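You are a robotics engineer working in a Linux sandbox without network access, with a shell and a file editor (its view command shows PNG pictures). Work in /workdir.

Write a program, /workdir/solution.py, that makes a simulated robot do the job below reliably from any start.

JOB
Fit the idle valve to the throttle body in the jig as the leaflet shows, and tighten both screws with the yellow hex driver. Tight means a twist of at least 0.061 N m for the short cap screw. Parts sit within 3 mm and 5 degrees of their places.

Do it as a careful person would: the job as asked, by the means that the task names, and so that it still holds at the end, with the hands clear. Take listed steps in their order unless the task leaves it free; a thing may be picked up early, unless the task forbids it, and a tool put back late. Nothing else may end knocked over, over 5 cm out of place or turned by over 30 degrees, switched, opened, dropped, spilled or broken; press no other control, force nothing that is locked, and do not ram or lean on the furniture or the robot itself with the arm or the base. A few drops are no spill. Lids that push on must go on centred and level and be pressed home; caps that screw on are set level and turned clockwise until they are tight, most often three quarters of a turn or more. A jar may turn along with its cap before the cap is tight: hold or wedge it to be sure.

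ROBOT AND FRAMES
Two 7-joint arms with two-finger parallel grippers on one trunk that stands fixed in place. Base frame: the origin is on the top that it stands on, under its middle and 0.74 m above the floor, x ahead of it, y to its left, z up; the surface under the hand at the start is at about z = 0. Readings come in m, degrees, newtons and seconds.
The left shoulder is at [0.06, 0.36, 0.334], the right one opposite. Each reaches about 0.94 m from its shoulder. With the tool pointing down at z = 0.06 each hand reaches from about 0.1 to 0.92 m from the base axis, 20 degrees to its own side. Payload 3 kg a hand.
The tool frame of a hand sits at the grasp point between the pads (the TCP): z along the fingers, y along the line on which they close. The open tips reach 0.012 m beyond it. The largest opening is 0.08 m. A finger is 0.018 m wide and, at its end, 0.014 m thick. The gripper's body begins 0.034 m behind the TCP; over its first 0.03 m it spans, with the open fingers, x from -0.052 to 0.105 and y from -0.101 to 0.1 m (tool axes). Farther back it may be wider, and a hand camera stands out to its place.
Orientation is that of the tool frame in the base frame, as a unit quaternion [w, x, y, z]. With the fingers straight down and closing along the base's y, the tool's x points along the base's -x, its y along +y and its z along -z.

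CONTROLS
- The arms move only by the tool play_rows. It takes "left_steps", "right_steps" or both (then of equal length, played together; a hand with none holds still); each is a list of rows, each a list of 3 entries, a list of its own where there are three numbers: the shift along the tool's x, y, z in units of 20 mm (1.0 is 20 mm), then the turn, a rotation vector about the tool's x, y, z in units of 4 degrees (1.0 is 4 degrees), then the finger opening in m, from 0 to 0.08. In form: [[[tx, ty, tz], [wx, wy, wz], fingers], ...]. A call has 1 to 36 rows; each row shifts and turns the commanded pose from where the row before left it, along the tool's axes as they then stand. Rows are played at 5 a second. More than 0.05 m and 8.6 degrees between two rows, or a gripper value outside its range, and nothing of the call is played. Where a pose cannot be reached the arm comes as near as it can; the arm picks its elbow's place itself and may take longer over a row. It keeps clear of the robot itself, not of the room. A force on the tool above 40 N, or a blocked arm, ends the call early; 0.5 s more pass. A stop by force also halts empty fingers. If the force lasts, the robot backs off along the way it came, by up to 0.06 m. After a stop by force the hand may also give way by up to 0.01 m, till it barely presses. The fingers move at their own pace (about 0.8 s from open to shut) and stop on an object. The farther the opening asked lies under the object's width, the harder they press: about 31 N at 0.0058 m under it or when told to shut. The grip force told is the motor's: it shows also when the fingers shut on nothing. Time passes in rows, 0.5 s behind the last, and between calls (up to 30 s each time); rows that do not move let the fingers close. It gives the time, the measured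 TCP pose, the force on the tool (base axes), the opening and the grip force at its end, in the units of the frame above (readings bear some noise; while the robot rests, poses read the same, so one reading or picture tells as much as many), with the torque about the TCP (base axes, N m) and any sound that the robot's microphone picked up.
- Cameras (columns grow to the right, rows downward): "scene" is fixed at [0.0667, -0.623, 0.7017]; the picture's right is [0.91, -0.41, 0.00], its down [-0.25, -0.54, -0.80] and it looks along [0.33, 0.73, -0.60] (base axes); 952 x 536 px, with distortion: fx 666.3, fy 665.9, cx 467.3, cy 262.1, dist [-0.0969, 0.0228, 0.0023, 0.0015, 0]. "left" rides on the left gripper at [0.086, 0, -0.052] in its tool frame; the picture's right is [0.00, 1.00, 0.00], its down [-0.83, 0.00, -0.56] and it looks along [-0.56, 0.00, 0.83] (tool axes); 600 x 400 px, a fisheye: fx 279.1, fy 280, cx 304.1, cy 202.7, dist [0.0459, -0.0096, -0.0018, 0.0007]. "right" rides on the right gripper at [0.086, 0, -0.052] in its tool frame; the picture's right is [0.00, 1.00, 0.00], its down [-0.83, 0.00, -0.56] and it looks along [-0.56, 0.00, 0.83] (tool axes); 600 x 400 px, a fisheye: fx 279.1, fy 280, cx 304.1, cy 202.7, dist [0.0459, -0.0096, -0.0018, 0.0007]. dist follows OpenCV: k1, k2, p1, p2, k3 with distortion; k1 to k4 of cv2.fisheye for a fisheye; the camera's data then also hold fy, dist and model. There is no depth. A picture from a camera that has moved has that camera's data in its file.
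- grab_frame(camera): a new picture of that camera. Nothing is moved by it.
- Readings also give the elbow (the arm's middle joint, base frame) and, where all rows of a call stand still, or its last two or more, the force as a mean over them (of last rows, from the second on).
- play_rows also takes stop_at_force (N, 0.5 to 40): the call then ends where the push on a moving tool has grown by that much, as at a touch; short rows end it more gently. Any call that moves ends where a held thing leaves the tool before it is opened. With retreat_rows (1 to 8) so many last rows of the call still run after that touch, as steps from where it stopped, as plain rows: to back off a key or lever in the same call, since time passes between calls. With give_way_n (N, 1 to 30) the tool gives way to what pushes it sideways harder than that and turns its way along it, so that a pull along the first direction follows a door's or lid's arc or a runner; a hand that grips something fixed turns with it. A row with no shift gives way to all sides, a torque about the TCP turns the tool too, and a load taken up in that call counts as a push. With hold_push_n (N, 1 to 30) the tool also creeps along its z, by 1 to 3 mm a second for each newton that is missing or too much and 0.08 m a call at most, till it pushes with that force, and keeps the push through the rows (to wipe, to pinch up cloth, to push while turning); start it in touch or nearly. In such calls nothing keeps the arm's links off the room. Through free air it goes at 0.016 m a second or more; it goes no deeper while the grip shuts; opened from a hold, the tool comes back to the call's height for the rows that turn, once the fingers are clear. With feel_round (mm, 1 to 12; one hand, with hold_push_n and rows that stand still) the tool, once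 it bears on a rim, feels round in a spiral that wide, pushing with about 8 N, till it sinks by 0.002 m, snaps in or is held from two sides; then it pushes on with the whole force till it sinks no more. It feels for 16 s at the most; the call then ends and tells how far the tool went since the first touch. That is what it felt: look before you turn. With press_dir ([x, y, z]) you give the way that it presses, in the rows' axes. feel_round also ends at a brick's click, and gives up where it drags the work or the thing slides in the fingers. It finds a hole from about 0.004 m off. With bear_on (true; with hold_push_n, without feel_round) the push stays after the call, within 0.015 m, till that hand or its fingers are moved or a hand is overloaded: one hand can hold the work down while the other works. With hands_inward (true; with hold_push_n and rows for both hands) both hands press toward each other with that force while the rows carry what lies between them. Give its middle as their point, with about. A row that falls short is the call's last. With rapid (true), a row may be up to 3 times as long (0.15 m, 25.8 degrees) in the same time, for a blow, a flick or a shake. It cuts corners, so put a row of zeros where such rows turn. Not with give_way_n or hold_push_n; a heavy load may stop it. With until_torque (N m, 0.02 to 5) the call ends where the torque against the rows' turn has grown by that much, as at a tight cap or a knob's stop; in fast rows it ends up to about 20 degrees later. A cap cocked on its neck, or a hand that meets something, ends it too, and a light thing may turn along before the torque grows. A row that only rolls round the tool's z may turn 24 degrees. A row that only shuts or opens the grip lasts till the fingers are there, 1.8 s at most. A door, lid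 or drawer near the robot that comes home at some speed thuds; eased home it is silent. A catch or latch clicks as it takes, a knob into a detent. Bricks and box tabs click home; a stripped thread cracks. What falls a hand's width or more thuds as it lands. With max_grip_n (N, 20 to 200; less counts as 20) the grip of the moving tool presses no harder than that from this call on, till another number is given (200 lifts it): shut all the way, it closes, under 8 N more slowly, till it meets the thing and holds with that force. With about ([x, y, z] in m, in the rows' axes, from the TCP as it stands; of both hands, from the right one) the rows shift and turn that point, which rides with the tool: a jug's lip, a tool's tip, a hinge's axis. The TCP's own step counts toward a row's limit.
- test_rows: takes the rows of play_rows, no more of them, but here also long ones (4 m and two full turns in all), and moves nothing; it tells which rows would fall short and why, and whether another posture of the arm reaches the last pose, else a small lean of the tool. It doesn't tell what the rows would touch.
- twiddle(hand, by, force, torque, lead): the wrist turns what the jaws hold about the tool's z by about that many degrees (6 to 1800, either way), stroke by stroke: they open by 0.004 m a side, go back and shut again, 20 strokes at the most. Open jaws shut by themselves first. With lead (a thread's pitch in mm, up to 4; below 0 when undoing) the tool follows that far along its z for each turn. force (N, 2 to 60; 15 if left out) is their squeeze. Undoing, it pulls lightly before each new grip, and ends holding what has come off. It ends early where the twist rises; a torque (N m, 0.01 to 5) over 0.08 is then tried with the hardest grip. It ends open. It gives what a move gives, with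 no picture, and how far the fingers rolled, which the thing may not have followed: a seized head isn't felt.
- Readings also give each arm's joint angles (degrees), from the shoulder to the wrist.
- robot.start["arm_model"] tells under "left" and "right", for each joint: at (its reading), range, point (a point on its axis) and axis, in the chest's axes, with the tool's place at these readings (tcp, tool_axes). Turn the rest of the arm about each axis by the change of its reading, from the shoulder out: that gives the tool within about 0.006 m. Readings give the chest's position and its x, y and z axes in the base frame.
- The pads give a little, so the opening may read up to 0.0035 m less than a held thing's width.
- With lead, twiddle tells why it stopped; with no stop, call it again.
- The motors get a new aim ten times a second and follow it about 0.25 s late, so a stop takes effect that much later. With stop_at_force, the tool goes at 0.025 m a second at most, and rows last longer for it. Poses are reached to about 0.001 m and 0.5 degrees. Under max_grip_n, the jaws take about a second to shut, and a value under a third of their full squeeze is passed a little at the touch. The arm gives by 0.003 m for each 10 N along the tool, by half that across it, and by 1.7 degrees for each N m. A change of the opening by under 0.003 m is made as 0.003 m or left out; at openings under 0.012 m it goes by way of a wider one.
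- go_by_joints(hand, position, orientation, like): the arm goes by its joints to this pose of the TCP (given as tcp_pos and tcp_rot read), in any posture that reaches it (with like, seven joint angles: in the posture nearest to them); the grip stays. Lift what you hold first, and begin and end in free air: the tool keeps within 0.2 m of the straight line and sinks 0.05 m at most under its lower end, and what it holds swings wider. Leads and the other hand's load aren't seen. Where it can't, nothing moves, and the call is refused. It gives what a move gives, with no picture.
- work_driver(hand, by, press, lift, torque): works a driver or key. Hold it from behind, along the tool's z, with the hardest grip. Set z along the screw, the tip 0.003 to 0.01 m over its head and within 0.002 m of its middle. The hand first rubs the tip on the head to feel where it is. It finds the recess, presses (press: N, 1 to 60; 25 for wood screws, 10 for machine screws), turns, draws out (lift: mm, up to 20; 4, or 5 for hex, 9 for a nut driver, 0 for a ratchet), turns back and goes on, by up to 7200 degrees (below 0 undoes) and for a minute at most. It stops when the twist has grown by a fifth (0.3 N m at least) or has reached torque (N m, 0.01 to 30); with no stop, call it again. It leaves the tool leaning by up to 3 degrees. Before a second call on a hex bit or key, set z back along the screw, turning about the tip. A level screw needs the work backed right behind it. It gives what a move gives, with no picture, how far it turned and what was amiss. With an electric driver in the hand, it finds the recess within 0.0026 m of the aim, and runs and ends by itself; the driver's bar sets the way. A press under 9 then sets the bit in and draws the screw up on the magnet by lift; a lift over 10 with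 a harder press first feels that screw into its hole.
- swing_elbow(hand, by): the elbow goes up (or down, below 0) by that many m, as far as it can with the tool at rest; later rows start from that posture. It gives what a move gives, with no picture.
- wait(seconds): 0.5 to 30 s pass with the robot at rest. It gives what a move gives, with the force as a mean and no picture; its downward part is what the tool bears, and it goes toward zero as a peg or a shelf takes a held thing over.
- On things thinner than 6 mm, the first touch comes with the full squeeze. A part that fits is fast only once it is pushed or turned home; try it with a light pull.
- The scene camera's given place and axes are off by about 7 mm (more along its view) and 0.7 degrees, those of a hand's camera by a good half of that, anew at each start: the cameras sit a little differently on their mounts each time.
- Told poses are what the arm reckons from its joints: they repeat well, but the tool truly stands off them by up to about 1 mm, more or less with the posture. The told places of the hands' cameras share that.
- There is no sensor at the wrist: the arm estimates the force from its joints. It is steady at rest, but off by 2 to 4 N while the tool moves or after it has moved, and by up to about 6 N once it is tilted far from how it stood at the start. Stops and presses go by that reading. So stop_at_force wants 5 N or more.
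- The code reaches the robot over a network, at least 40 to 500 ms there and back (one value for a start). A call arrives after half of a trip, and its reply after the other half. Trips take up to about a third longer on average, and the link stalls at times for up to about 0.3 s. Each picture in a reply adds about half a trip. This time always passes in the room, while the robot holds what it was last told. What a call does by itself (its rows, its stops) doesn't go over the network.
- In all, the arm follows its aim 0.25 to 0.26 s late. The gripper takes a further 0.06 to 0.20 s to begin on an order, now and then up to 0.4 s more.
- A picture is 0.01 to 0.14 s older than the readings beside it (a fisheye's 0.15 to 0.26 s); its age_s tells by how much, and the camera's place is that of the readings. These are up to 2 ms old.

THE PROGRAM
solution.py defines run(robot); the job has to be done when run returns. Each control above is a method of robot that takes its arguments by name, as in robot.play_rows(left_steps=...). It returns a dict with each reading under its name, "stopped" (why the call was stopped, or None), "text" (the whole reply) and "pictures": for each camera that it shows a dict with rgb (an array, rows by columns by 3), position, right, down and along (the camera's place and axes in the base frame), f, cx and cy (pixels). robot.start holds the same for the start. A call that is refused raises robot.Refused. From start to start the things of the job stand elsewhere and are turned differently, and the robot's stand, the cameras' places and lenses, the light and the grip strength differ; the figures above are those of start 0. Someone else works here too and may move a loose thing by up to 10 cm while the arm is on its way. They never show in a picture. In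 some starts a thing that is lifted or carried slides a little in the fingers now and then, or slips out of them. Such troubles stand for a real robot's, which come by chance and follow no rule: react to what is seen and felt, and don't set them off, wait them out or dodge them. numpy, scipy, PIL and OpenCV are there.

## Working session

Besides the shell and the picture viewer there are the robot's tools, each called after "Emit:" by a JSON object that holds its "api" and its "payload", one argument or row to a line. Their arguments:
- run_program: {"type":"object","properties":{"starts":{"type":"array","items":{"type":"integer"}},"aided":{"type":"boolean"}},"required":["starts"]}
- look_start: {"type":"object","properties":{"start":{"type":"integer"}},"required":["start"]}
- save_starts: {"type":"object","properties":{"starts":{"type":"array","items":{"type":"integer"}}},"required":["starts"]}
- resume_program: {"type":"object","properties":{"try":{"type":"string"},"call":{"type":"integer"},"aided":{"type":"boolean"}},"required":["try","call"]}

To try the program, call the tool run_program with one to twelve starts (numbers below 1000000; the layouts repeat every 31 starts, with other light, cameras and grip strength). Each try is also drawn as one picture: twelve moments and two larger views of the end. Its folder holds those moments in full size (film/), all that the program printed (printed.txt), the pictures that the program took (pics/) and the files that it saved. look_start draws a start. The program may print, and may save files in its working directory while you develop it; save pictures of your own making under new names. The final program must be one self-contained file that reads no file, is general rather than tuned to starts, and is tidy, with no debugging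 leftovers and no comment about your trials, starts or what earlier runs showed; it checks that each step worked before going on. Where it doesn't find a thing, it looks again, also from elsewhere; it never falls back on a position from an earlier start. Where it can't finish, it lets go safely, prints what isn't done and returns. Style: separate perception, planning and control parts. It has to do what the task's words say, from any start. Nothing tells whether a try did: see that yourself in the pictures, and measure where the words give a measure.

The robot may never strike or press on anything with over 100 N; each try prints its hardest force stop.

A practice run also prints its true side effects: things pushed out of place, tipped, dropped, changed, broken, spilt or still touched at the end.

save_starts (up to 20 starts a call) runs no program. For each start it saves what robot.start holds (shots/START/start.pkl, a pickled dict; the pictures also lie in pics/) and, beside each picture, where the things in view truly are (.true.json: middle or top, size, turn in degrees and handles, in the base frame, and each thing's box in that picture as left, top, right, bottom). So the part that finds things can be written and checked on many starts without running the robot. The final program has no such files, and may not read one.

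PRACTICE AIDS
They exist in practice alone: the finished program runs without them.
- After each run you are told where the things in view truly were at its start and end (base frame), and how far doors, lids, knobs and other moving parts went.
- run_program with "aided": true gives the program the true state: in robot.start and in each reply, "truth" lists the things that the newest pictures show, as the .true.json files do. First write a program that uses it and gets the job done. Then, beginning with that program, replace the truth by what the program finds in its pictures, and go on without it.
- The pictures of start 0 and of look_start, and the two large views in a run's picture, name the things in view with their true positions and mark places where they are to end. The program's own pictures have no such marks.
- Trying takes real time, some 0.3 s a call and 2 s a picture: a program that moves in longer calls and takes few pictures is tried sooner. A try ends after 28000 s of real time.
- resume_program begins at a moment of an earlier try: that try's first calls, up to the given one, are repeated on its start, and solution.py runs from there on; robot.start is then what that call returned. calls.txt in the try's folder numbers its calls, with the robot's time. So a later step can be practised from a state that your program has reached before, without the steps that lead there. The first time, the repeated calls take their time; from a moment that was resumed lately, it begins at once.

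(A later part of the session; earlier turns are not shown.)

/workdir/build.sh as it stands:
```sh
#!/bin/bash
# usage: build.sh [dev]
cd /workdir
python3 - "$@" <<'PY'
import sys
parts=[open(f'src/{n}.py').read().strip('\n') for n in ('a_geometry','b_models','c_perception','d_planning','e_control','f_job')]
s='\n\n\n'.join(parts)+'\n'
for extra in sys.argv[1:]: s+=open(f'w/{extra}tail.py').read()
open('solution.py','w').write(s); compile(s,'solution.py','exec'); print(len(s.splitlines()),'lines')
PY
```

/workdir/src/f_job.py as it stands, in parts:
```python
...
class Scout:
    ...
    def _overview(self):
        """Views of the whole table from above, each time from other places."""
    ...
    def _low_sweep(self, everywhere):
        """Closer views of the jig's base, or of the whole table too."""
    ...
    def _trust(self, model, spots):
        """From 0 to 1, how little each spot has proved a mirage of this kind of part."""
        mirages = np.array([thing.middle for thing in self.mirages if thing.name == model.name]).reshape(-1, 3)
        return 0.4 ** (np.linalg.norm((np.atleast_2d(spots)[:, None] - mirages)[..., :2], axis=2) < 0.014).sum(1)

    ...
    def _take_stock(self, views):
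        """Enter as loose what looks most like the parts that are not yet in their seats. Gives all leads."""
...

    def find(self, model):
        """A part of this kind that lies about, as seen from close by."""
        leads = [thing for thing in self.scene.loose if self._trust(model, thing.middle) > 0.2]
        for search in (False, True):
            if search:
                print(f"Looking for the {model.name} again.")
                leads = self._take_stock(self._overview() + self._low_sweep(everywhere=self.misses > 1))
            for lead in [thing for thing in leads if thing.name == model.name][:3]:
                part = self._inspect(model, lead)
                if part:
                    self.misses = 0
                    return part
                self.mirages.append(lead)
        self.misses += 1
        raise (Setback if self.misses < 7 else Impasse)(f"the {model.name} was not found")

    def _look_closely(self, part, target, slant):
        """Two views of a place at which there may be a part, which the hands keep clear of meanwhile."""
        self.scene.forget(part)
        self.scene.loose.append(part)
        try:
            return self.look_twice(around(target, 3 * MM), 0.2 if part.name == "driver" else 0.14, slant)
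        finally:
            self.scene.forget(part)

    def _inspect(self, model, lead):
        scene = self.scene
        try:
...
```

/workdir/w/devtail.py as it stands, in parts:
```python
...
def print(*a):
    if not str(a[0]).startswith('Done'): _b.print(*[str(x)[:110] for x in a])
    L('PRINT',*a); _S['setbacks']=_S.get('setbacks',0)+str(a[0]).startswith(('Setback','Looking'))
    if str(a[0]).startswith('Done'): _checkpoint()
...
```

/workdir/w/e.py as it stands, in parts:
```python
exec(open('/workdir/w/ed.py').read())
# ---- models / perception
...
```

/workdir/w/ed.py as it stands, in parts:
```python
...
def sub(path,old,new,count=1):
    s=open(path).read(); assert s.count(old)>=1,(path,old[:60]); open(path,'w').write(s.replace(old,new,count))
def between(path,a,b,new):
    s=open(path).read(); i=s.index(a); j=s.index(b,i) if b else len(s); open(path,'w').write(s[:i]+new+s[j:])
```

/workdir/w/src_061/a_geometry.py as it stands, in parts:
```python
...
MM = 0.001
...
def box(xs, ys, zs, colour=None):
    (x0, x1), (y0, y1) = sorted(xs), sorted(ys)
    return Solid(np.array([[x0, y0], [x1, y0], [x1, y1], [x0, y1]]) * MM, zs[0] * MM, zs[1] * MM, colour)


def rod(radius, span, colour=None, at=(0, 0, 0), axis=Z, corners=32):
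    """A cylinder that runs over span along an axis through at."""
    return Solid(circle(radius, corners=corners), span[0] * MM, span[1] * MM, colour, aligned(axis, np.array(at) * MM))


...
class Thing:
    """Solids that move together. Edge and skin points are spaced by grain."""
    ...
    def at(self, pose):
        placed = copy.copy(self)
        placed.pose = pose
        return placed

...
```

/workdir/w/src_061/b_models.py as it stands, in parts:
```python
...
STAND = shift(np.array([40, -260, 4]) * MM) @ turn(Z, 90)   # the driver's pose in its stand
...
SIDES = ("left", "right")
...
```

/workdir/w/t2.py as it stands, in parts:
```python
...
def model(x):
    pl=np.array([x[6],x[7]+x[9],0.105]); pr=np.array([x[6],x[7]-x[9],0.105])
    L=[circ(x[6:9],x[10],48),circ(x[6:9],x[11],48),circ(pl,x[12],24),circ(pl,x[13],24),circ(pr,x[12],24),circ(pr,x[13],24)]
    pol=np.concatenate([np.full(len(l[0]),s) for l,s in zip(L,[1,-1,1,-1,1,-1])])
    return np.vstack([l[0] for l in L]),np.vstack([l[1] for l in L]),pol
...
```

```bash
cd /workdir; cat runs/083_start35/printed.txt | head -30; grep -n -i "stop" runs/083_start35/log.txt | head; sed -n 1,140p runs/083_start35/log.txt | cut -c1-170
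```

```text
at_seat plate False
at_seat motor True
at_seat slide False
Looking for the slide again.
Setback with the slide: the slide was not found
Setback with the motor: the slide beneath it was not seen in its seat
Setback with the plate: the motor beneath it was not seen in its seat
at_seat plate False
at_seat motor False
at_seat slide True
Looking for the motor again.
Setback with the plate: the motor beneath it was not seen in its seat
at_seat plate False
at_seat motor True
at_seat plate True
Giving up: test over. Not done: putting in the screws, tightening the screws, putting the driver back, checkin
steps 4 calls 335 pics 54 t 631 real 587
30:[c171 t301 r231] STOP go_by_joints stopped (right hand): the force on the tool passed its limit at 60 N (the readings are from after the stop); the commanded pose is now the measured one
31:[c171 t301 r231]   raised stopped (right hand): the force on the tool passed its limit at 60 N (the readings are from after the stop); the commanded pose is now the measured one
32:[c172 t302 r232]   raised stopped (right hand): the force on the tool passed its limit at 60 N (the readings are from after the stop); the commanded pose is now the measured one
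140:[c267 t508 r467]   feel left 2.4 STOPPED held [-0.03  0.03 87.33] ax[-0.1 -0.2 57.3] x150 err[-0.16 -0.17  0.  ] F[-0.5  4.1  0.1] gap 17.4
[c131 t0 r170] PRINT Done: finding the jig.
[c131 t0 r170] PRINT Done: fitting the slide.
[c131 t0 r170] PRINT Done: fitting the motor.
[c132 t250 r171]    travel right [ 335. -141.  224.] cost 0.6 [ 33.  -6.  -0. 141.  11.  76. -93.] off 2 1.1s
[c134 t252 r174]    travel right [ 291. -101.  181.] cost 1.1 [ 51.  13.  10. 131. -23.  92. -65.] off 2 1.2s
[c135 t252 r177] seated plate like 0.01 at [  1.48  -1.69 143.11] ax[ 0.4  1.1 57.3] x65 1.8s
[c135 t252 r178] PRINT at_seat plate False
[c136 t257 r181]    travel right [ 304. -105.  150.] cost 0.6 [ 42.  15.  12. 131. -16.  84. -75.] off 1 2.3s
[c139 t260 r185]    travel right [ 354. -166.  176.] cost 0.8 [ 21.  -4.   2. 149.  28.  63. -74.] off 1 2.5s
[c140 t260 r187] seated motor like 0.63 at [ 0.28 -0.21 87.34] ax[-0.2  0.  57.3] x0 0.4s
[c140 t260 r187] PRINT at_seat motor True
[c141 t263 r189]    travel right [ 350. -154.  169.] cost 0.7 [ 22.  -9.  11. 154.  12.  50. -19.] off 2 1.8s
[c143 t265 r192]    travel right [ 334. -119.  155.] cost 0.4 [ 27.   4.  17. 141.  -6.  66. -35.] off 1 1.1s
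[c144 t265 r193]    hole -0.04
[c144 t265 r193]    hole -0.04
[c144 t265 r193] in bore False [0.56, 0.55] hole -0.04
[c144 t265 r193] PRINT at_seat slide False
[c144 t265 r193] PRINT Looking for the slide again.
[c147 t270 r196]    travel right [ 244. -701.  369.] cost 0.0 [ 15. -55. -55. 135. -45.  95. -45.] off 0 2.6s
[c149 t273 r198]    travel left [307. 281. 332.] cost 1.1 [ 12. -40.   2. 153.   6.  87.  12.] off 0 1.8s
[c151 t275 r201]    travel left [250.  94. 327.] cost 0.8 [ 41. -29.  20. 145.  -7.  81. -30.] off 1 1.0s
[c153 t277 r204]    travel left [307.  31. 332.] cost 1.0 [ 27. -16.  18. 133.  19.  78.  37.] off 1 1.2s
[c157 t282 r208]    travel left [244. 701. 369.] cost 0.0 [ 15. -55. -55. 135. -45.  95. -45.] off 0 2.7s
[c159 t285 r210]    travel right [ 307. -389.  332.] cost 1.1 [ -6. -42.   1. 154.  -1.  88.  -5.] off 0 1.6s
[c161 t287 r213]    travel right [ 250. -212.  327.] cost 1.4 [ 34. -50.  17. 160.  -7.  83. -45.] off 0 1.0s
[c163 t290 r216]    travel right [ 307. -149.  332.] cost 1.1 [ 24. -30.   9. 146.  15.  82.  27.] off 0 1.4s
[c165 t293 r221]    travel right [ 372. -125.  140.] cost 1.2 [ 31.   0.  11. 150. -27.  44. -58.] off 3 2.0s
[c167 t296 r224]    travel right [287. -14. 115.] cost 0.8 [ 49.  19.  18. 130. -30.  71. -36.] off 0 1.3s
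[c169 t298 r227]    travel right [ 228. -119.  137.] cost 1.4 [ 46. -10.  17. 162. -15.  48.  -5.] off 2 1.2s
[c171 t301 r231] STOP go_by_joints stopped (right hand): the force on the tool passed its limit at 60 N (the readings are from after the stop); the commanded pose is now 
[c171 t301 r231]   raised stopped (right hand): the force on the tool passed its limit at 60 N (the readings are from after the stop); the commanded pose is now the measu
[c172 t302 r232]   raised stopped (right hand): the force on the tool passed its limit at 60 N (the readings are from after the stop); the commanded pose is now the measu
[c172 t302 r232] REFUSED right [44.7, -10.6, 17.9, 162.1, -14.8, 48.4, -5.1] [14.8, -6.2, 0.7, 156.8, 11.8, 50.4, -36.8] other [15.0, -55.0, -55.0, 135.0, -45.0, 95.0, -4
[c175 t306 r234]    travel right [ 361. -255.  139.] cost 0.6 [ 15.  -6.   1. 157.  12.  50. -37.] off 0 4.7s
[c176 t306 r241]    examine plate  0.13 [ 2. 35. 14.] tilt 0 10
[c176 t306 r243]    examine plate  0.00 [  7. -26.  14.] tilt 0 10
[c176 t306 r244]    examine plate  0.00 [50. -4. 14.] tilt 0 10
[c176 t306 r245]    examine plate  0.73 [-70. 200.  16.] tilt 1 10
[c176 t306 r247]    examine plate  0.00 [-32.   8.  14.] tilt 0 10
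[c176 t306 r248]    examine plate  0.02 [ 26. 173.  23.] tilt 0 10
[c176 t306 r249]    examine plate  0.00 [-160.  -23.    3.] tilt 0 10
[c176 t306 r256]    examine slide  0.00 [-118.  -22.   12.] tilt 0 10
[c176 t306 r257]    examine slide  0.00 [-121.    3.   12.] tilt 0 10
[c176 t306 r260]    examine screw  0.13 [317. 223.   4.] tilt 85 10
[c176 t306 r261]    examine screw  0.37 [-113.  106.    3.] tilt 87 10
[c176 t306 r261]    examine screw  0.44 [-148.  -39.    3.] tilt 85 10
[c176 t306 r262]    examine screw  0.00 [30. 25. 22.] tilt 180 10
[c176 t306 r263]    examine screw  0.00 [-31.  16.  22.] tilt 180 10
[c176 t306 r263]    examine screw  0.01 [-25. -21.  16.] tilt 82 10
[c176 t306 r264]    examine screw  0.09 [-264.  141.    4.] tilt 85 10
[c176 t306 r264]    examine screw  0.01 [ -1. 199.   4.] tilt 85 10
[c176 t306 r265]    examine screw  0.10 [-303.  121.    2.] tilt 90 10
[c176 t306 r265]    examine screw  0.09 [-256.  179.    3.] tilt 87 10
[c176 t306 r265]    examine screw  0.05 [104. 259.   4.] tilt 83 10
[c176 t306 r265] stock [('plate', [239.0, 25.0, 15.0]), ('screw', [161.0, -214.0, 3.0]), ('screw', [197.0, -69.0, 2.0])] 30s
[c178 t338 r281]    travel right [ 188. -101.   63.] cost 1.1 [ 38.  14.  21. 150.  -1.  55. -57.] off 2 14.7s
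[c181 t344 r285]    travel right [ 211. -142.   67.] cost 1.9 [ 50.   7.  14. 158. -28.  50.  62.] off 1 3.0s
[c182 t344 r287]    examine slide  0.00 [-127.  -32.   12.] tilt 0 2
[c182 t344 r287] inspect slide None 22s
[c183 t346 r289]    travel right [ 208. -116.   68.] cost 1.2 [ 52.  10.  15. 154. -26.  52.  63.] off 0 1.0s
[c185 t350 r292]    travel right [180. -82.  73.] cost 1.8 [ 37.   8.  27. 155.  -1.  44. -49.] off 1 2.1s
[c186 t350 r294]    examine slide  0.00 [-131.   -6.   12.] tilt 0 2
[c186 t350 r294] inspect slide None 7s
[c186 t350 r294]   raised the slide was not found
[c186 t350 r294] PRINT Setback with the slide: the slide was not found
[c189 t356 r297]    travel right [ 244. -701.  369.] cost 0.0 [ 15. -55. -55. 135. -45.  95. -45.] off 0 3.1s
[c189 t356 r297]   raised the slide beneath it was not seen in its seat
[c189 t356 r297] PRINT Setback with the motor: the slide beneath it was not seen in its seat
[c189 t356 r297]   raised the motor beneath it was not seen in its seat
[c189 t356 r297] PRINT Setback with the plate: the motor beneath it was not seen in its seat
[c191 t360 r299]    travel right [ 335. -141.  224.] cost 0.7 [ 31.  -6.   2. 141.  11.  76. -93.] off 0 2.3s
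[c193 t362 r302]    travel right [ 291. -101.  181.] cost 1.1 [ 50.  13.  11. 131. -23.  92. -65.] off 1 0.9s
[c194 t362 r304] seated plate like 0.01 at [  1.57   0.71 105.47] ax[ 0.1 -0.9 57.3] x34 1.3s
[c194 t362 r305] PRINT at_seat plate False
[c195 t366 r307]    travel right [ 318. -113.  161.] cost 0.6 [ 39.  11.   7. 133.  -7.  80. -84.] off 2 2.0s
[c198 t370 r310]    travel right [ 364. -188.  168.] cost 1.0 [ 14.  -4.   1. 152.  39.  62. -58.] off 2 1.8s
[c199 t370 r312] seated motor like 0.03 at [ 0.75 -0.6  86.99] ax[-1.  -0.4 57.3] x0 0.2s
[c199 t370 r313] PRINT at_seat motor False
[c200 t373 r315]    travel right [ 350. -154.  169.] cost 0.6 [ 19.  -9.  14. 154.  12.  50. -19.] off 4 1.7s
[c202 t375 r317]    travel right [ 334. -119.  155.] cost 0.4 [ 24.   4.  19. 141.  -7.  66. -35.] off 1 0.9s
[c203 t375 r319]    hole 0.30
[c203 t375 r319]    hole 0.30
[c203 t375 r319] in bore True [1.0, 1.0] hole 0.30
[c203 t375 r319] PRINT at_seat slide True
[c203 t375 r319] PRINT Looking for the motor again.
[c206 t382 r322]    travel right [ 244. -701.  369.] cost 0.0 [ 15. -55. -55. 135. -45.  95. -45.] off 0 3.4s
[c208 t385 r324]    travel left [326. 211. 332.] cost 1.0 [ 14. -32.   9. 147.  12.  84.  18.] off 0 1.9s
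[c210 t387 r326]    travel left [269.  24. 327.] cost 0.7 [ 51. -14.  13. 132. -11.  81. -22.] off 1 1.0s
[c212 t390 r329]    travel left [326. -39. 332.] cost 1.0 [ 40.  -4.  10. 122.  16.  76.  44.] off 3 1.6s
[c216 t396 r333]    travel left [244. 701. 369.] cost 0.0 [ 15. -55. -55. 135. -45.  95. -45.] off 0 3.5s
[c218 t400 r335]    travel right [ 326. -459.  332.] cost 0.9 [-12. -35.  -4. 150.  -7.  85. -13.] off 0 1.6s
[c220 t402 r337]    travel right [ 269. -282.  327.] cost 1.8 [ 30. -58.   8. 166. -15.  83. -53.] off 0 1.0s
[c222 t404 r339]    travel right [ 326. -219.  332.] cost 1.0 [ 13. -33.   9. 148.  12.  84.  16.] off 1 1.2s
[c224 t408 r342]    travel right [ 372. -125.  140.] cost 1.2 [ 26.   1.  17. 150. -27.  44. -57.] off 3 1.5s
[c226 t410 r345]    travel right [287. -14. 115.] cost 0.8 [ 46.  20.  21. 130. -32.  72. -35.] off 1 1.3s
[c228 t413 r348]    travel right [ 228. -119.  137.] cost 1.4 [ 42. -11.  20. 162. -14.  48.  -5.] off 2 1.2s
[c230 t416 r352]    travel right [ 361. -255.  139.] cost 0.6 [ 16.  -6.  -1. 157.  12.  50. -37.] off 2 1.3s
[c231 t416 r359]    examine plate  0.00 [ 17. -26.  14.] tilt 0 10
[c231 t416 r360]    examine plate  0.11 [ 3. 30. 14.] tilt 0 10
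[c231 t416 r362]    examine plate  0.70 [-70. 200.  15.] tilt 1 10
[c231 t416 r363]    examine plate  0.00 [-31.   8.  14.] tilt 0 10
[c231 t416 r364]    examine plate  0.12 [ 168. -253.    2.] tilt 0 10
[c231 t416 r365]    examine plate  0.02 [ 27. 175.  23.] tilt 0 10
[c231 t416 r370]    examine motor  0.32 [ 162. -250.   14.] tilt 100 10
[c231 t416 r374]    examine screw  0.05 [335. -90.   4.] tilt 84 10
[c231 t416 r375]    examine screw  0.33 [-112.  107.    3.] tilt 85 10
[c231 t416 r376]    examine screw  0.00 [ 160. -242.    5.] tilt 84 10
[c231 t416 r376]    examine screw  0.30 [-149.  -39.    3.] tilt 89 10
[c231 t416 r377]    examine screw  0.05 [-27. -22.  16.] tilt 83 10
[c231 t416 r378]    examine screw  0.13 [-26.  20.  15.] tilt 85 10
[c231 t416 r379]    examine screw  0.10 [-255.  174.    3.] tilt 86 10
[c231 t416 r380]    examine screw  0.00 [32. 26. 22.] tilt 180 10
[c231 t416 r380]    examine screw  0.04 [-262.  147.    5.] tilt 82 10
[c231 t416 r381]    examine screw  0.04 [ -1. 219.  11.] tilt 180 10
[c231 t416 r382]    examine screw  0.08 [-299.  122.    4.] tilt 85 10
[c231 t416 r382] stock [('plate', [240.0, 25.0, 15.0]), ('motor', [471.0, -425.0, 13.0]), ('screw', [197.0, -68.0, 3.0]), ('screw', [160.0, -213.0, 2.0])] 29s
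[c233 t449 r398]    travel right [ 508. -454.   79.] cost 0.4 [-12.  20.  -5. 133.  34.  49. -56.] off 0 15.6s
[c235 t452 r400]    travel right [ 489. -454.   87.] cost 1.4 [ -8.  11.  -3. 148.  26.  20.   4.] off 1 1.3s
[c236 t452 r402]    examine motor  0.54 [ 162. -250.   14.] tilt 99 2
[c236 t452 r403]    examine motor  0.54 [ 162. -250.   14.] tilt 99 2
[c236 t452 r403] inspect motor [ 151.07 -222.58   18.77] ax[ 20.  -53.   -8.6] x21 22s
[c236 t452 r407] plan motor ('right', 'cost 4.4', 'open 31', 'grip', array([44.7 ,  0.  , 37.96]), 'lean 56', 'tilt 43', 'pickcost 1.5') 4s
[c237 t458 r409]   grip 30.8 -> 31.2 0.1
[c238 t460 r410]    travel right [ 482. -452.  126.] cost 1.5 [-20.  18.  -3. 129.  32.  69.  24.] off 1 1.0s
[c239 t464 r412]   feel left 0.2  tcp [ 171.45 -277.25   56.72] ax[-13.6  36.1 -42.4] x110 err[-0.28  0.22  0.24] F[-1.2  2.1  0.8] gap 31.2
[c240 t464 r413] last look [ 0.63 -0.13 -0.  ] like 0.69
[c242 t467 r415]   feel left 0.0  tcp [ 171.95 -277.55   28.52] ax[-13.6  36.1 -42.4] x110 err[-0.22 -0.05  0.06] F[-1.   2.3  1.2] gap 31.2
[c243 t469 r416]   feel left 0.7  tcp [ 172.35 -277.65   17.22] ax[-13.6  36.1 -42.4] x110 err[ 0.18 -0.14  0.72] F[-1.8  2.5  0.4] gap 31.2
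[c244 t470 r416]   grip 0.0 -> 17.4 38.4
[c245 t471 r418]   move held [ 151.45 -222.63   33.57] ax[ 20.  -53.   -8.6] x110 err[-0.03  0.07 -0.22] F[-0.9  1.6 -1.7] gap 17.4
[c246 t473 r420]   move held [ 151.05 -222.43   58.67] ax[ 20.  -53.   -8.6] x110 err[-0.4   0.21 -0.17] F[-0.8  1.   0. ] gap 17.4
[c247 t475 r422]   move held [ 151.22 -222.77  128.49] ax[ 19.9 -53.1  -8.5] x110 err[-0.38 -0.24 -0.26] F[-0.8  2.1 -1.4] gap 17.4
[c247 t475 r422] seat [-0.   0.  87.3] ax[-0.   0.  57.3] x150 cost 2.7 0s
[c256 t486 r437]    travel right [ 315. -178.  220.] cost 2.7 [  16.   -5.   -2.  147.   35.   85. -155.] off 1 14.8s
[c259 t494 r447]    travel left [332. -70.  96.] cost 4.2 [ 35.  21.  11. 140. 114.  49.  15.] off 1 8.5s
[c262 t499 r453]   feel left -0.2  held [ -0.14  -0.09 113.81] ax[-0.2 -0.  57.3] x150 err[-0.4 -0.1 -0.2] F[-1.3  2.7 -0.5] gap 17.4
[c264 t499 r457] held motor like 0.54 views 2 at [ -5.19   2.29 114.16] ax[ 3.7 -2.3 57.1] x150 change [ 5.56  0.47  0.36 -0.01 -4.51  0.1 ] 1.1s
[c265 t501 r459]   move held [  0.42   0.29 114.61] ax[-0.3 -0.1 57.3] x150 err[0.11 0.15 0.46] F[-1.2  3.3 -1.6] gap 17.4
[c266 t503 r461]   feel left 0.4  held [  0.04   0.16 105.42] ax[-0.1 -0.1 57.3] x150 err[-0.06  0.03  0.37] F[-0.5  3.  -0.8] gap 17.4
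[c267 t508 r467]   feel left 2.4 STOPPED held [-0.03  0.03 87.33] ax[-0.1 -0.2 57.3] x150 err[-0.16 -0.17  0.  ] F[-0.5  4.1  0.1] gap 17.4
```

View /workdir/runs/083_start35/film.png

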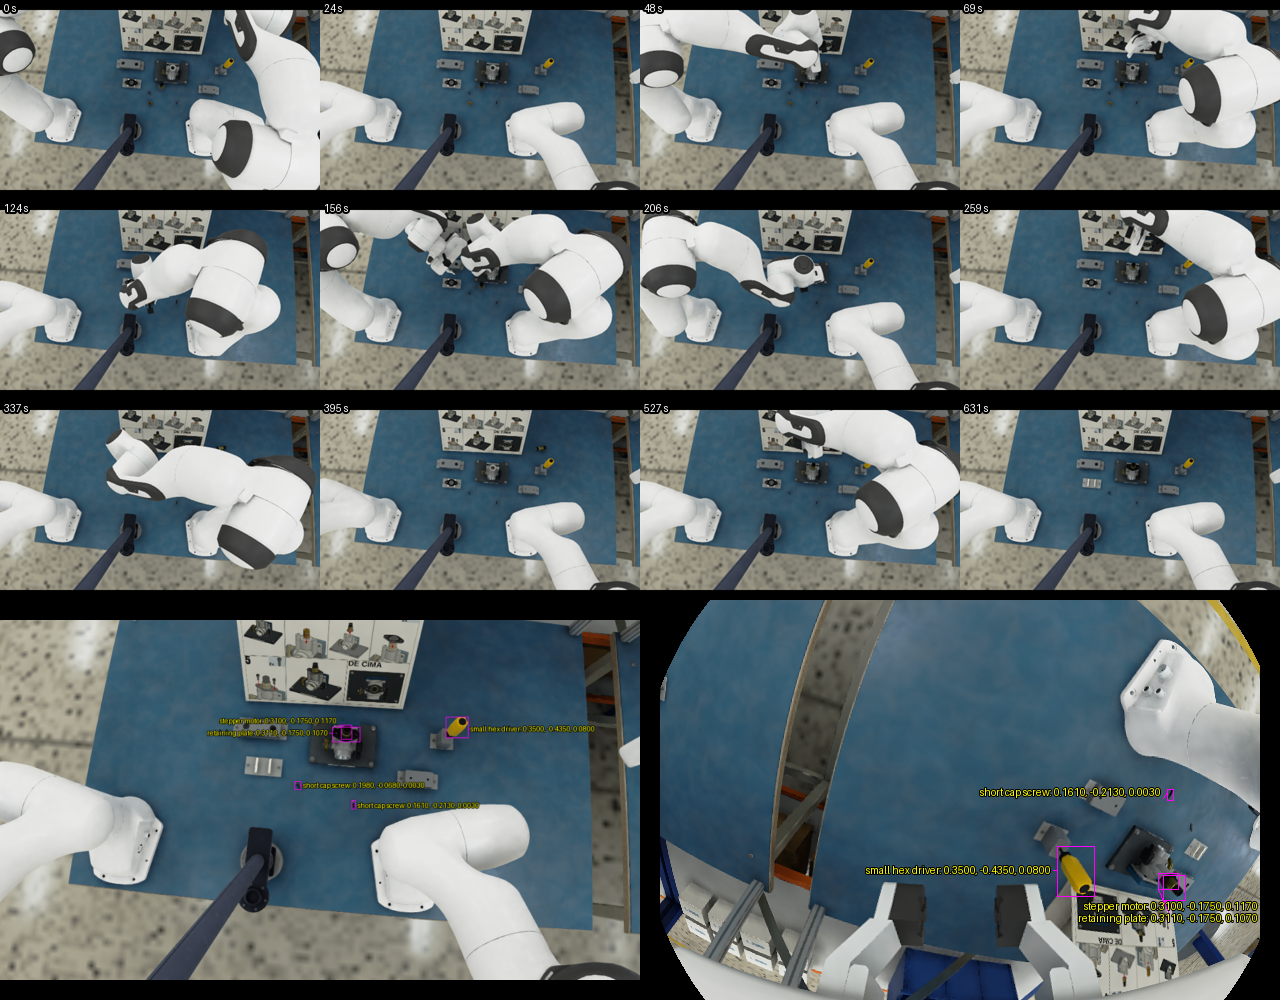

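```bash
cd /workdir; grep -n "unknown" src/*.py; grep -n "UNSEEN" -B1 -A2 src/b_models.py; sed -n 208,300p src/e_control.py; grep -n "^def cylinder\|^def box\|^def post\|^def block\|^def disc\|^class \|^STAND\|^POST\|^BOSS\|^PLATE_TOP\|^DRIVER" -A2 src/a_geometry.py src/b_models.py | cut -c1-170
```

```text
src/e_control.py:177:        self.unknown = [UNSEEN]
src/e_control.py:231:        return room + self.trunk + self.scene.solid + self.scene.unknown + self.planner.bulk(other)
src/f_job.py:98:        scene.fixtures, scene.others, scene.unknown = [], [], [UNSEEN]
src/f_job.py:109:        scene.unknown = [UNSEEN_PARTS]
src/f_job.py:118:        scene.unknown = []
100-                      rod(32, (110, 400), corners=12), rod(50, (400, 1000), corners=12)])
101:UNSEEN = Thing("unseen", [box((100, 1000), (-900, 900), (0, 275)), box((640, 1000), (-1500, 1500), (0, 1500))])
102:UNSEEN_PARTS = Thing("unseen", [box((100, 1000), (-900, 900), (0, 75))])
103-
104-SIDES = ("left", "right")

class Crew:
    """Both arms, led round all that is known. One works while the other is parked or looks on."""

    def __init__(self, link, scene):
        self.link, self.scene, self.planner = link, scene, Planner(link.readings)
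        self.arms = {side: Arm(link, side) for side in SIDES}
        self.trunk = [MAST] + [chain.pedestal for chain in self.planner.chains.values()]
        self.rests = {side: Choice(side, 0, list(chain.tools(chain.REST)), chain.REST, 0)
                      for side, chain in self.planner.chains.items()}

    def other(self, side):
        return self.arms[SIDES[side == "left"]]

    def parked(self, side):
        return apart(self.arms[side].pose, self.rests[side].poses[0]) < 0.01

    def obstacles(self, side, alone=False):
        """All that an arm has to keep clear of, now or once the other one is parked."""
        other = self.other(side).hand
        if alone:
            other = replace(other, posture=self.rests[other.side].posture)
        room = [TABLE] + [GANTRY.at(jig.pose) for jig in self.scene.fixtures[:1]]
        return room + self.trunk + self.scene.solid + self.scene.unknown + self.planner.bulk(other)

    def nearest(self, point):
        """The arms, the one that is better placed for that point first."""
        return sorted(self.arms.values(), key=lambda arm: 0.12 * self.parked(arm.side)
                      + np.linalg.norm(point - self.planner.chains[arm.side].shoulder))

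    def travel(self, choice):
        """Take an arm to the first of the chosen poses. If the robot refuses a way, another is tried."""
        arm, chain = self.arms[choice.side], self.planner.chains[choice.side]
        for attempt in range(4):
            task = arm.hand, choice.posture, self.obstacles(arm.side), attempt > 0
            route = arm.load and self.planner.route(*task, CARRY_ZONE.at(self.scene.bench)) or self.planner.route(*task)
            if route is None:
                break
            with contextlib.suppress(Refusal):
                for posture in self.planner.hops(arm.hand, route)[:-1]:
                    arm.hop(chain.tools(posture)[0], posture)
                arm.hop(choice.poses[0], choice.posture)
                return
        chain.distrust(choice.posture)
        raise Setback(f"there is no free way for the {arm.side} arm")

    def park(self, side):
        if not self.parked(side):
            self.travel(self.rests[side])

    def park_both(self):
        for side in ("right", "left", "right"):
            with contextlib.suppress(Setback):
                self.park(side)

    def go_alone(self, choice):
        """Park the other arm, with this one out of its way if need be, and take this one to the chosen pose."""
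        try:
            self.park(self.other(choice.side).side)
        except Setback:
            self.park(choice.side)
            self.park(self.other(choice.side).side)
        self.travel(choice)
src/a_geometry.py:99:class Solid:
src/a_geometry.py-100-    """A convex prism: an anticlockwise polygon drawn out along z, and then placed."""
src/a_geometry.py-101-
--
src/a_geometry.py:180:def box(xs, ys, zs, colour=None):
src/a_geometry.py-181-    (x0, x1), (y0, y1) = sorted(xs), sorted(ys)
src/a_geometry.py-182-    return Solid(np.array([[x0, y0], [x1, y0], [x1, y1], [x0, y1]]) * MM, zs[0] * MM, zs[1] * MM, colour)
--
src/a_geometry.py:195:class Thing:
src/a_geometry.py-196-    """Solids that move together. Edge and skin points are spaced by grain."""
src/a_geometry.py-197-
--
src/a_geometry.py:287:class Field:
src/a_geometry.py-288-    """Short distances to things, tabled round a spot on the table so that they are quick to ask for."""
src/a_geometry.py-289-
--
src/b_models.py:19:DRIVER = Thing("driver", [rod(2.1, (0, 66), "black"), rod(8, (66, 78), "any"), rod(12, (78, 85), None, corners=6),
src/b_models.py-20-                          rod(15.5, (85, 147), "brass", corners=6), rod(11, (147, 151.9), None, corners=6),
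src/b_models.py-21-                          hole(8.5, (0, 0, 152), "black")], 3 * MM)
--
src/b_models.py:30:class Neck:
src/b_models.py-31-    """A stretch by which a part can be held. Heights are in mm along the part's own z."""
src/b_models.py-32-    width: float
--
src/b_models.py:56:BOSS_TOP, POST_TOP, POST_Y = 101.5, 105.4, 24.1     # mm
src/b_models.py:57:PLATE_TOP, STAND_TOP, HEAD_HEIGHT = (POST_TOP + 4) * MM, 50 * MM, 5 * MM
src/b_models.py:58:STAND = shift(np.array([40, -260, 4]) * MM) @ turn(Z, 90)   # the driver's pose in its stand
src/b_models.py-59-JIG = Thing("jig", [
src/b_models.py-60-    box((-50.3, 63.7), (-85, 85), (0, 12), "base"),
```

```bash
cd /workdir; sed -n 1,28p src/b_models.py; sed -n 54,104p src/b_models.py; grep -n "def route" -A48 src/d_planning.py
```

```text
# ======================================================================================
# Models: the parts, the fixtures and the hand. Solids with a colour are looked for in
# pictures; those without one are only kept clear of.
# ======================================================================================

def lozenge():
    points = np.vstack([circle(18.5, corners=64), circle(9, 24), circle(9, -24)]).astype(np.float32)
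    return cv2.convexHull(points)[:, 0]


# Each part has its origin at its lower end and its z upward, as it stands when fitted.
SLIDE = Thing("slide", [rod(8, (0, 23.8), "brass"), hole(3, (0, 0, 23.8))], 1.5 * MM)
MOTOR = Thing("motor", [rod(1.6, (0, 8.5), "any"), rod(7.6, (8.5, 14.4), "black"), rod(15.4, (14.4, 18.3), "any"),
                        rod(11.4, (18.3, 41.8), "brass"), rod(9.4, (41.8, 60), "black")], 2 * MM)
PLATE = Thing("plate", [Solid(lozenge(), 0, 4 * MM, "black"), hole(11.8, (0, 0, 4), "any"),
                        hole(2.7, (24, 0, 4), "any"), hole(2.7, (-24, 0, 4), "any")], 2 * MM)
SCREW = Thing("screw", [rod(2.45, (0, 15.8), "steel"), rod(4.1, (15.8, 20.8), "any"),
                        hole(2.3, (0, 0, 20.8), "any")], 1.2 * MM)
DRIVER = Thing("driver", [rod(2.1, (0, 66), "black"), rod(8, (66, 78), "any"), rod(12, (78, 85), None, corners=6),
                          rod(15.5, (85, 147), "brass", corners=6), rod(11, (147, 151.9), None, corners=6),
                          hole(8.5, (0, 0, 152), "black")], 3 * MM)

# How a loose part may rest (degrees by which its axis leans), and the colour that gives it away.
RESTS = {"slide": (0, 90, 180), "motor": (0, 99, 180), "plate": (0,), "screw": (84, 180), "driver": (90,)}
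SPINS = {"plate": range(-88, 89, 4), "driver": range(-28, 29, 7)}     # in which a seated part looks different
TELLTALE = {"slide": "brass", "motor": "brass", "plate": "black", "screw": "steel", "driver": "brass"}



# The fixtures are bolted down in one pattern. Its origin lies on the table, under the valve's bore.
BOSS_TOP, POST_TOP, POST_Y = 101.5, 105.4, 24.1     # mm
PLATE_TOP, STAND_TOP, HEAD_HEIGHT = (POST_TOP + 4) * MM, 50 * MM, 5 * MM
STAND = shift(np.array([40, -260, 4]) * MM) @ turn(Z, 90)   # the driver's pose in its stand
JIG = Thing("jig", [
    box((-50.3, 63.7), (-85, 85), (0, 12), "base"),
    *[rod(6.4, (12, 13), "metal", (x, y, 0)) for x in (-41, 56) for y in (-76.2, 76.2)],
    *[rod(5, (13, 18), None, (x, y, 0), corners=8) for x in (-41, 56) for y in (-76.2, 76.2)],
    box((34, 49), (-35, 35), (12, 72), "any"),
    box((27, 34), (-31, 31), (16, 74)),
    rod(24, (-25, 27), None, (0, 0, 46), X, 16), rod(20, (-41, -25), None, (0, 0, 46), X, 16),
    rod(9, (-31, 39), None, (-10, 0, 46), Y, 12), rod(18.5, (39, 47), None, (-10, 0, 46), Y, 16),
    rod(5, (47, 51), None, (-10, 0, 46), Y, 8),
    box((-26.5, 6.5), (-47, -30), (30.5, 61.5)), box((-40, -26), (-43, -31), (39, 52)),
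    rod(16.1, (62, BOSS_TOP), "metal"), hole(8.2, (0, 0, BOSS_TOP)),
    *[rod(6.6, (50, POST_TOP), "metal", (0, y, 0)) for y in (-POST_Y, POST_Y)],
    *[hole(2.45, (0, y, POST_TOP)) for y in (-POST_Y, POST_Y)],
], 2.5 * MM)
HOLDERS = Thing("holders", [
    box((7, 53), (148, 292), (0, 3), "metal"), box((7, 53), (164.5, 275.5), (3, 21), "metal"),
    hole(8.3, (30, 185, 21)), hole(8.3, (30, 255, 21)),
    box((-94, -46), (152, 248), (0, 3), "metal"),
    box((-90, -50), (181, 186), (3, 14), "metal"), box((-90, -50), (214, 219), (3, 14), "metal"),
    box((-90, -50), (-252, -148), (0, 3), "metal"), box((-90, -50), (-236.5, -163.5), (3, 20), "metal"),
    hole(2.8, (-70, -222, 20)), hole(2.8, (-70, -178, 20)),
    box((20, 60), (-291, -229), (0, 3), "metal"), box((20, 60), (-275, -245), (3, 50), "metal"),
    hole(2.8, (40, -260, 50)),
    *[rod(4.2, (3, 6.5), None, (x, y, 0), corners=8) for x, ys in (
        (30, (156, 284)), (-70, (160, 240, -156, -244)), (40, (-237, -283))) for y in ys],
])

# The leaflet leans back along its x from its lower edge, whose middle is its origin.
LEAFLET = Thing("leaflet", [
    Solid(np.array([(0, 0), (3, 0), (152, 265), (149, 265)]) * MM, -210 * MM, 210 * MM, "any", turn(X, 90)),
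    Solid(np.array([(1, 0), (193, 0), (153, 264), (150, 264)]) * MM, -128 * MM, 128 * MM, None, turn(X, 90)),
    box((2, 193), (-209, 209), (0, 2.5), "base"),
], 8 * MM)
TABLE = Thing("table", [box((-1500, 1500), (-1500, 1500), (-300, 0))])
TABLE_TINT = np.array([0.64, 1, 1.27])
TABLE_REACH = (0.36, 0.61)      # from the bore, to within a little of the table's edges
CARRY_ZONE = Thing("zone", [box((-270, 310), (-510, 510), (-100, 320))])    # a part that falls here stays on the table
NEAR_EDGE = 0.01                # parts are looked for ahead of this x
GANTRY = Thing("gantry", [box((385, 900), (-1500, 1500), (0, 1500))])     # the posts and the sign on its far edge
MAST = Thing("mast", [rod(51, (0, 48), corners=16), rod(44, (48, 87), corners=12),
                      box((-102, 73), (-30, 30), (86, 110)),
                      rod(32, (110, 400), corners=12), rod(50, (400, 1000), corners=12)])
UNSEEN = Thing("unseen", [box((100, 1000), (-900, 900), (0, 275)), box((640, 1000), (-1500, 1500), (0, 1500))])
UNSEEN_PARTS = Thing("unseen", [box((100, 1000), (-900, 900), (0, 75))])

SIDES = ("left", "right")
524:    def route(self, hand, goal, things, detour=False, zone=None):
525-        """Postures that lead to the goal with straight, free joint moves between them, or None.
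526-
527-        If a zone is given, the hand's load keeps within it.
528-        """
529-        chain, start = self.chains[hand.side], hand.posture
530-
531-        def room(postures):
532-            tools = chain.tools(postures)
533-            rooms = [self.hand_room(tools, hand.opening, things, hand.load, fine=False),
534-                     self.arm_room(hand.side, postures, things) + TRAVEL_MARGIN / 2]
535-            if zone:
536-                rooms.append(ROOM - zone.distance((tools @ hand.load.pose)[:, :3, 3], 1).clip(0))
537-            return np.min(rooms, 0)
538-
539-        ends = np.array([start, goal])
540-        room_at_ends = room(ends) - 2 * MM
541-
542-        def free(one, other):
543-            path = np.linspace(one, other, 2 + int(np.abs(other - one).max() / np.radians(1.5)))
544-            wanted = (room_at_ends + 0.03 * np.abs(path[:, None] - ends).max(2)).min(1).clip(None, TRAVEL_MARGIN)
545-            return all((room(path[part]) >= wanted[part]).all() for part in (slice(None, None, 6), slice(None)))
546-
547-        if not detour and free(start, goal):
548-            return [goal]
549-        trees = [[[end]] + [[end, node] for node in self._exits(chain, end) if free(end, node)] for end in ends]
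550-        links = [] if detour else list(itertools.product(*trees))[1:]
551-        for one, other in sorted(links, key=lambda pair: len(pair[0]) + len(pair[1])):
552-            if free(one[-1], other[-1]):
553-                return (one + other[::-1])[1:]
554-        for attempt in range(800):
555-            grown, other = trees[attempt % 2], trees[1 - attempt % 2]
556-            centre = start + self.random.random() * (goal - start) if attempt % 6 < 4 else grown[-1][-1]
557-            sample = centre + self.random.normal(0, 0.25 + attempt / 800, 7)
558-            branch = min(grown, key=lambda path: np.linalg.norm(path[-1] - sample))
559-            step = sample - branch[-1]
560-            node = np.clip(branch[-1] + step * min(1, 0.8 / np.abs(step).max()), chain.low, chain.high)
561-            if not free(branch[-1], node):
562-                continue
563-            grown.append(branch + [node])
564-            twig = min(other, key=lambda path: np.linalg.norm(path[-1] - node))
565-            if free(node, twig[-1]):
566-                path = grown[-1] + twig[::-1]
567-                path = path[::-1] if attempt % 2 else path
568-                return path[1:] if detour else self._shortened(path, free)[1:]
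569-        return None
570-
571-    @staticmethod
572-    def _shortened(path, free):
```

```bash
cd /workdir; python3 - <<'EOF'
exec(open('/workdir/w/ed.py').read())
sub(M,'''(0, 75))])

SIDES''','''(0, 75))])
FULL_SEATS = Thing("unseen", [rod(12, (100, 148), corners=8), box((-19, 19), (-33, 33), (100, 120)),
                              rod(16, (70, 156), None, STAND[:3, 3] * [1, 1, 0] / MM, corners=8)])

SIDES''')
between(F,'    def find(self, model):','    def _look_closely','''    def find(self, model):
        """A part of this kind that lies about, as seen from close by."""
        scene = self.scene
        part = self._follow(model, [thing for thing in scene.loose if self._trust(model, thing.middle) > 0.2])
        if not part:
            print(f"Looking for the {model.name} again.")
            scene.unknown = [FULL_SEATS.at(scene.bench)]    # it may be in its seat after all
            try:
                views = self._overview() + self._low_sweep(everywhere=self.misses > 1)
                part = self._follow(model, self._take_stock(views))
            finally:
                scene.unknown = []
        self.misses = 0 if part else self.misses + 1
        if not part:
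            raise (Setback if self.misses < 7 else Impasse)(f"the {model.name} was not found")
        return part

    def _follow(self, model, leads):
        """The first of the leads that a close look bears out, or None."""
        for lead in [thing for thing in leads if thing.name == model.name][:3]:
            part = self._inspect(model, lead)
            if part:
                return part
            self.mirages.append(lead)
        return None

''')
EOF
grep -n "^def rod" -A6 src/a_geometry.py; ./build.sh dev resume; awk 'length>120' src/*.py | head
```

```text
185:def rod(radius, span, colour=None, at=(0, 0, 0), axis=Z, corners=32):
186-    """A cylinder that runs over span along an axis through at."""
187-    return Solid(circle(radius, corners=corners), span[0] * MM, span[1] * MM, colour, aligned(axis, np.array(at) * MM))
188-
189-
190-def hole(radius, at, colour="hole", axis=Z):
191-    """The mouth of a hole, drawn as a thin disc on its face."""
2758 lines
```

Emit:
{"api": "resume_program", "payload": {
  "try": "047_start35",
  "call": 131
}}

```text
start 35: the program ran to its end; ended at 483 s after 123 calls; force stops 0; side effects: none; picture: runs/084_start35/film.png
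truly, at the start (base frame, m): valve slide middle [0.141, -0.079, 0.012], turned -89.0 degrees; stepper motor middle [0.234, -0.129, 0.03], turned -142.0 degrees; retaining plate middle [0.24, 0.025, 0.016], turned -90.0 degrees; short cap screw middle [0.161, -0.213, 0.003], turned 119.0 degrees; short cap screw middle [0.198, -0.068, 0.003], turned 153.0 degrees; small hex driver middle [0.35, -0.435, 0.08], turned -90.0 degrees; idle valve leaflet middle [0.519, -0.114, 0.133], turned -88.0 degrees
truly, at the end (base frame, m): stepper motor middle [0.31, -0.175, 0.117], turned -113.0 degrees; retaining plate middle [0.311, -0.175, 0.107], turned -90.0 degrees; short cap screw middle [0.161, -0.213, 0.003], turned 119.0 degrees; short cap screw middle [0.198, -0.068, 0.003], turned 153.0 degrees; small hex driver middle [0.35, -0.435, 0.08], turned -90.0 degrees
at_seat plate False
at_seat motor True
at_seat slide False
Looking for the slide again.
Setback with the slide: the slide was not found
Setback with the motor: the slide beneath it was not seen in its seat
Setback with the plate: the motor beneath it was not seen in its seat
at_seat plate False
at_seat motor True
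at_seat plate True
Giving up: test over. Not done: putting in the screws, tightening the screws, putting the driver back, checkin
steps 4 calls 254 pics 34 t 483 real 242
```

```bash
cd /workdir; ./build.sh; cp solution.py w/final_085.py; rm -rf w/src_085; cp -r src w/src_085; python3 -m pyflakes solution.py 2>&1 | head
```

```text
2622 lines
python3.13: No module named pyflakes
```

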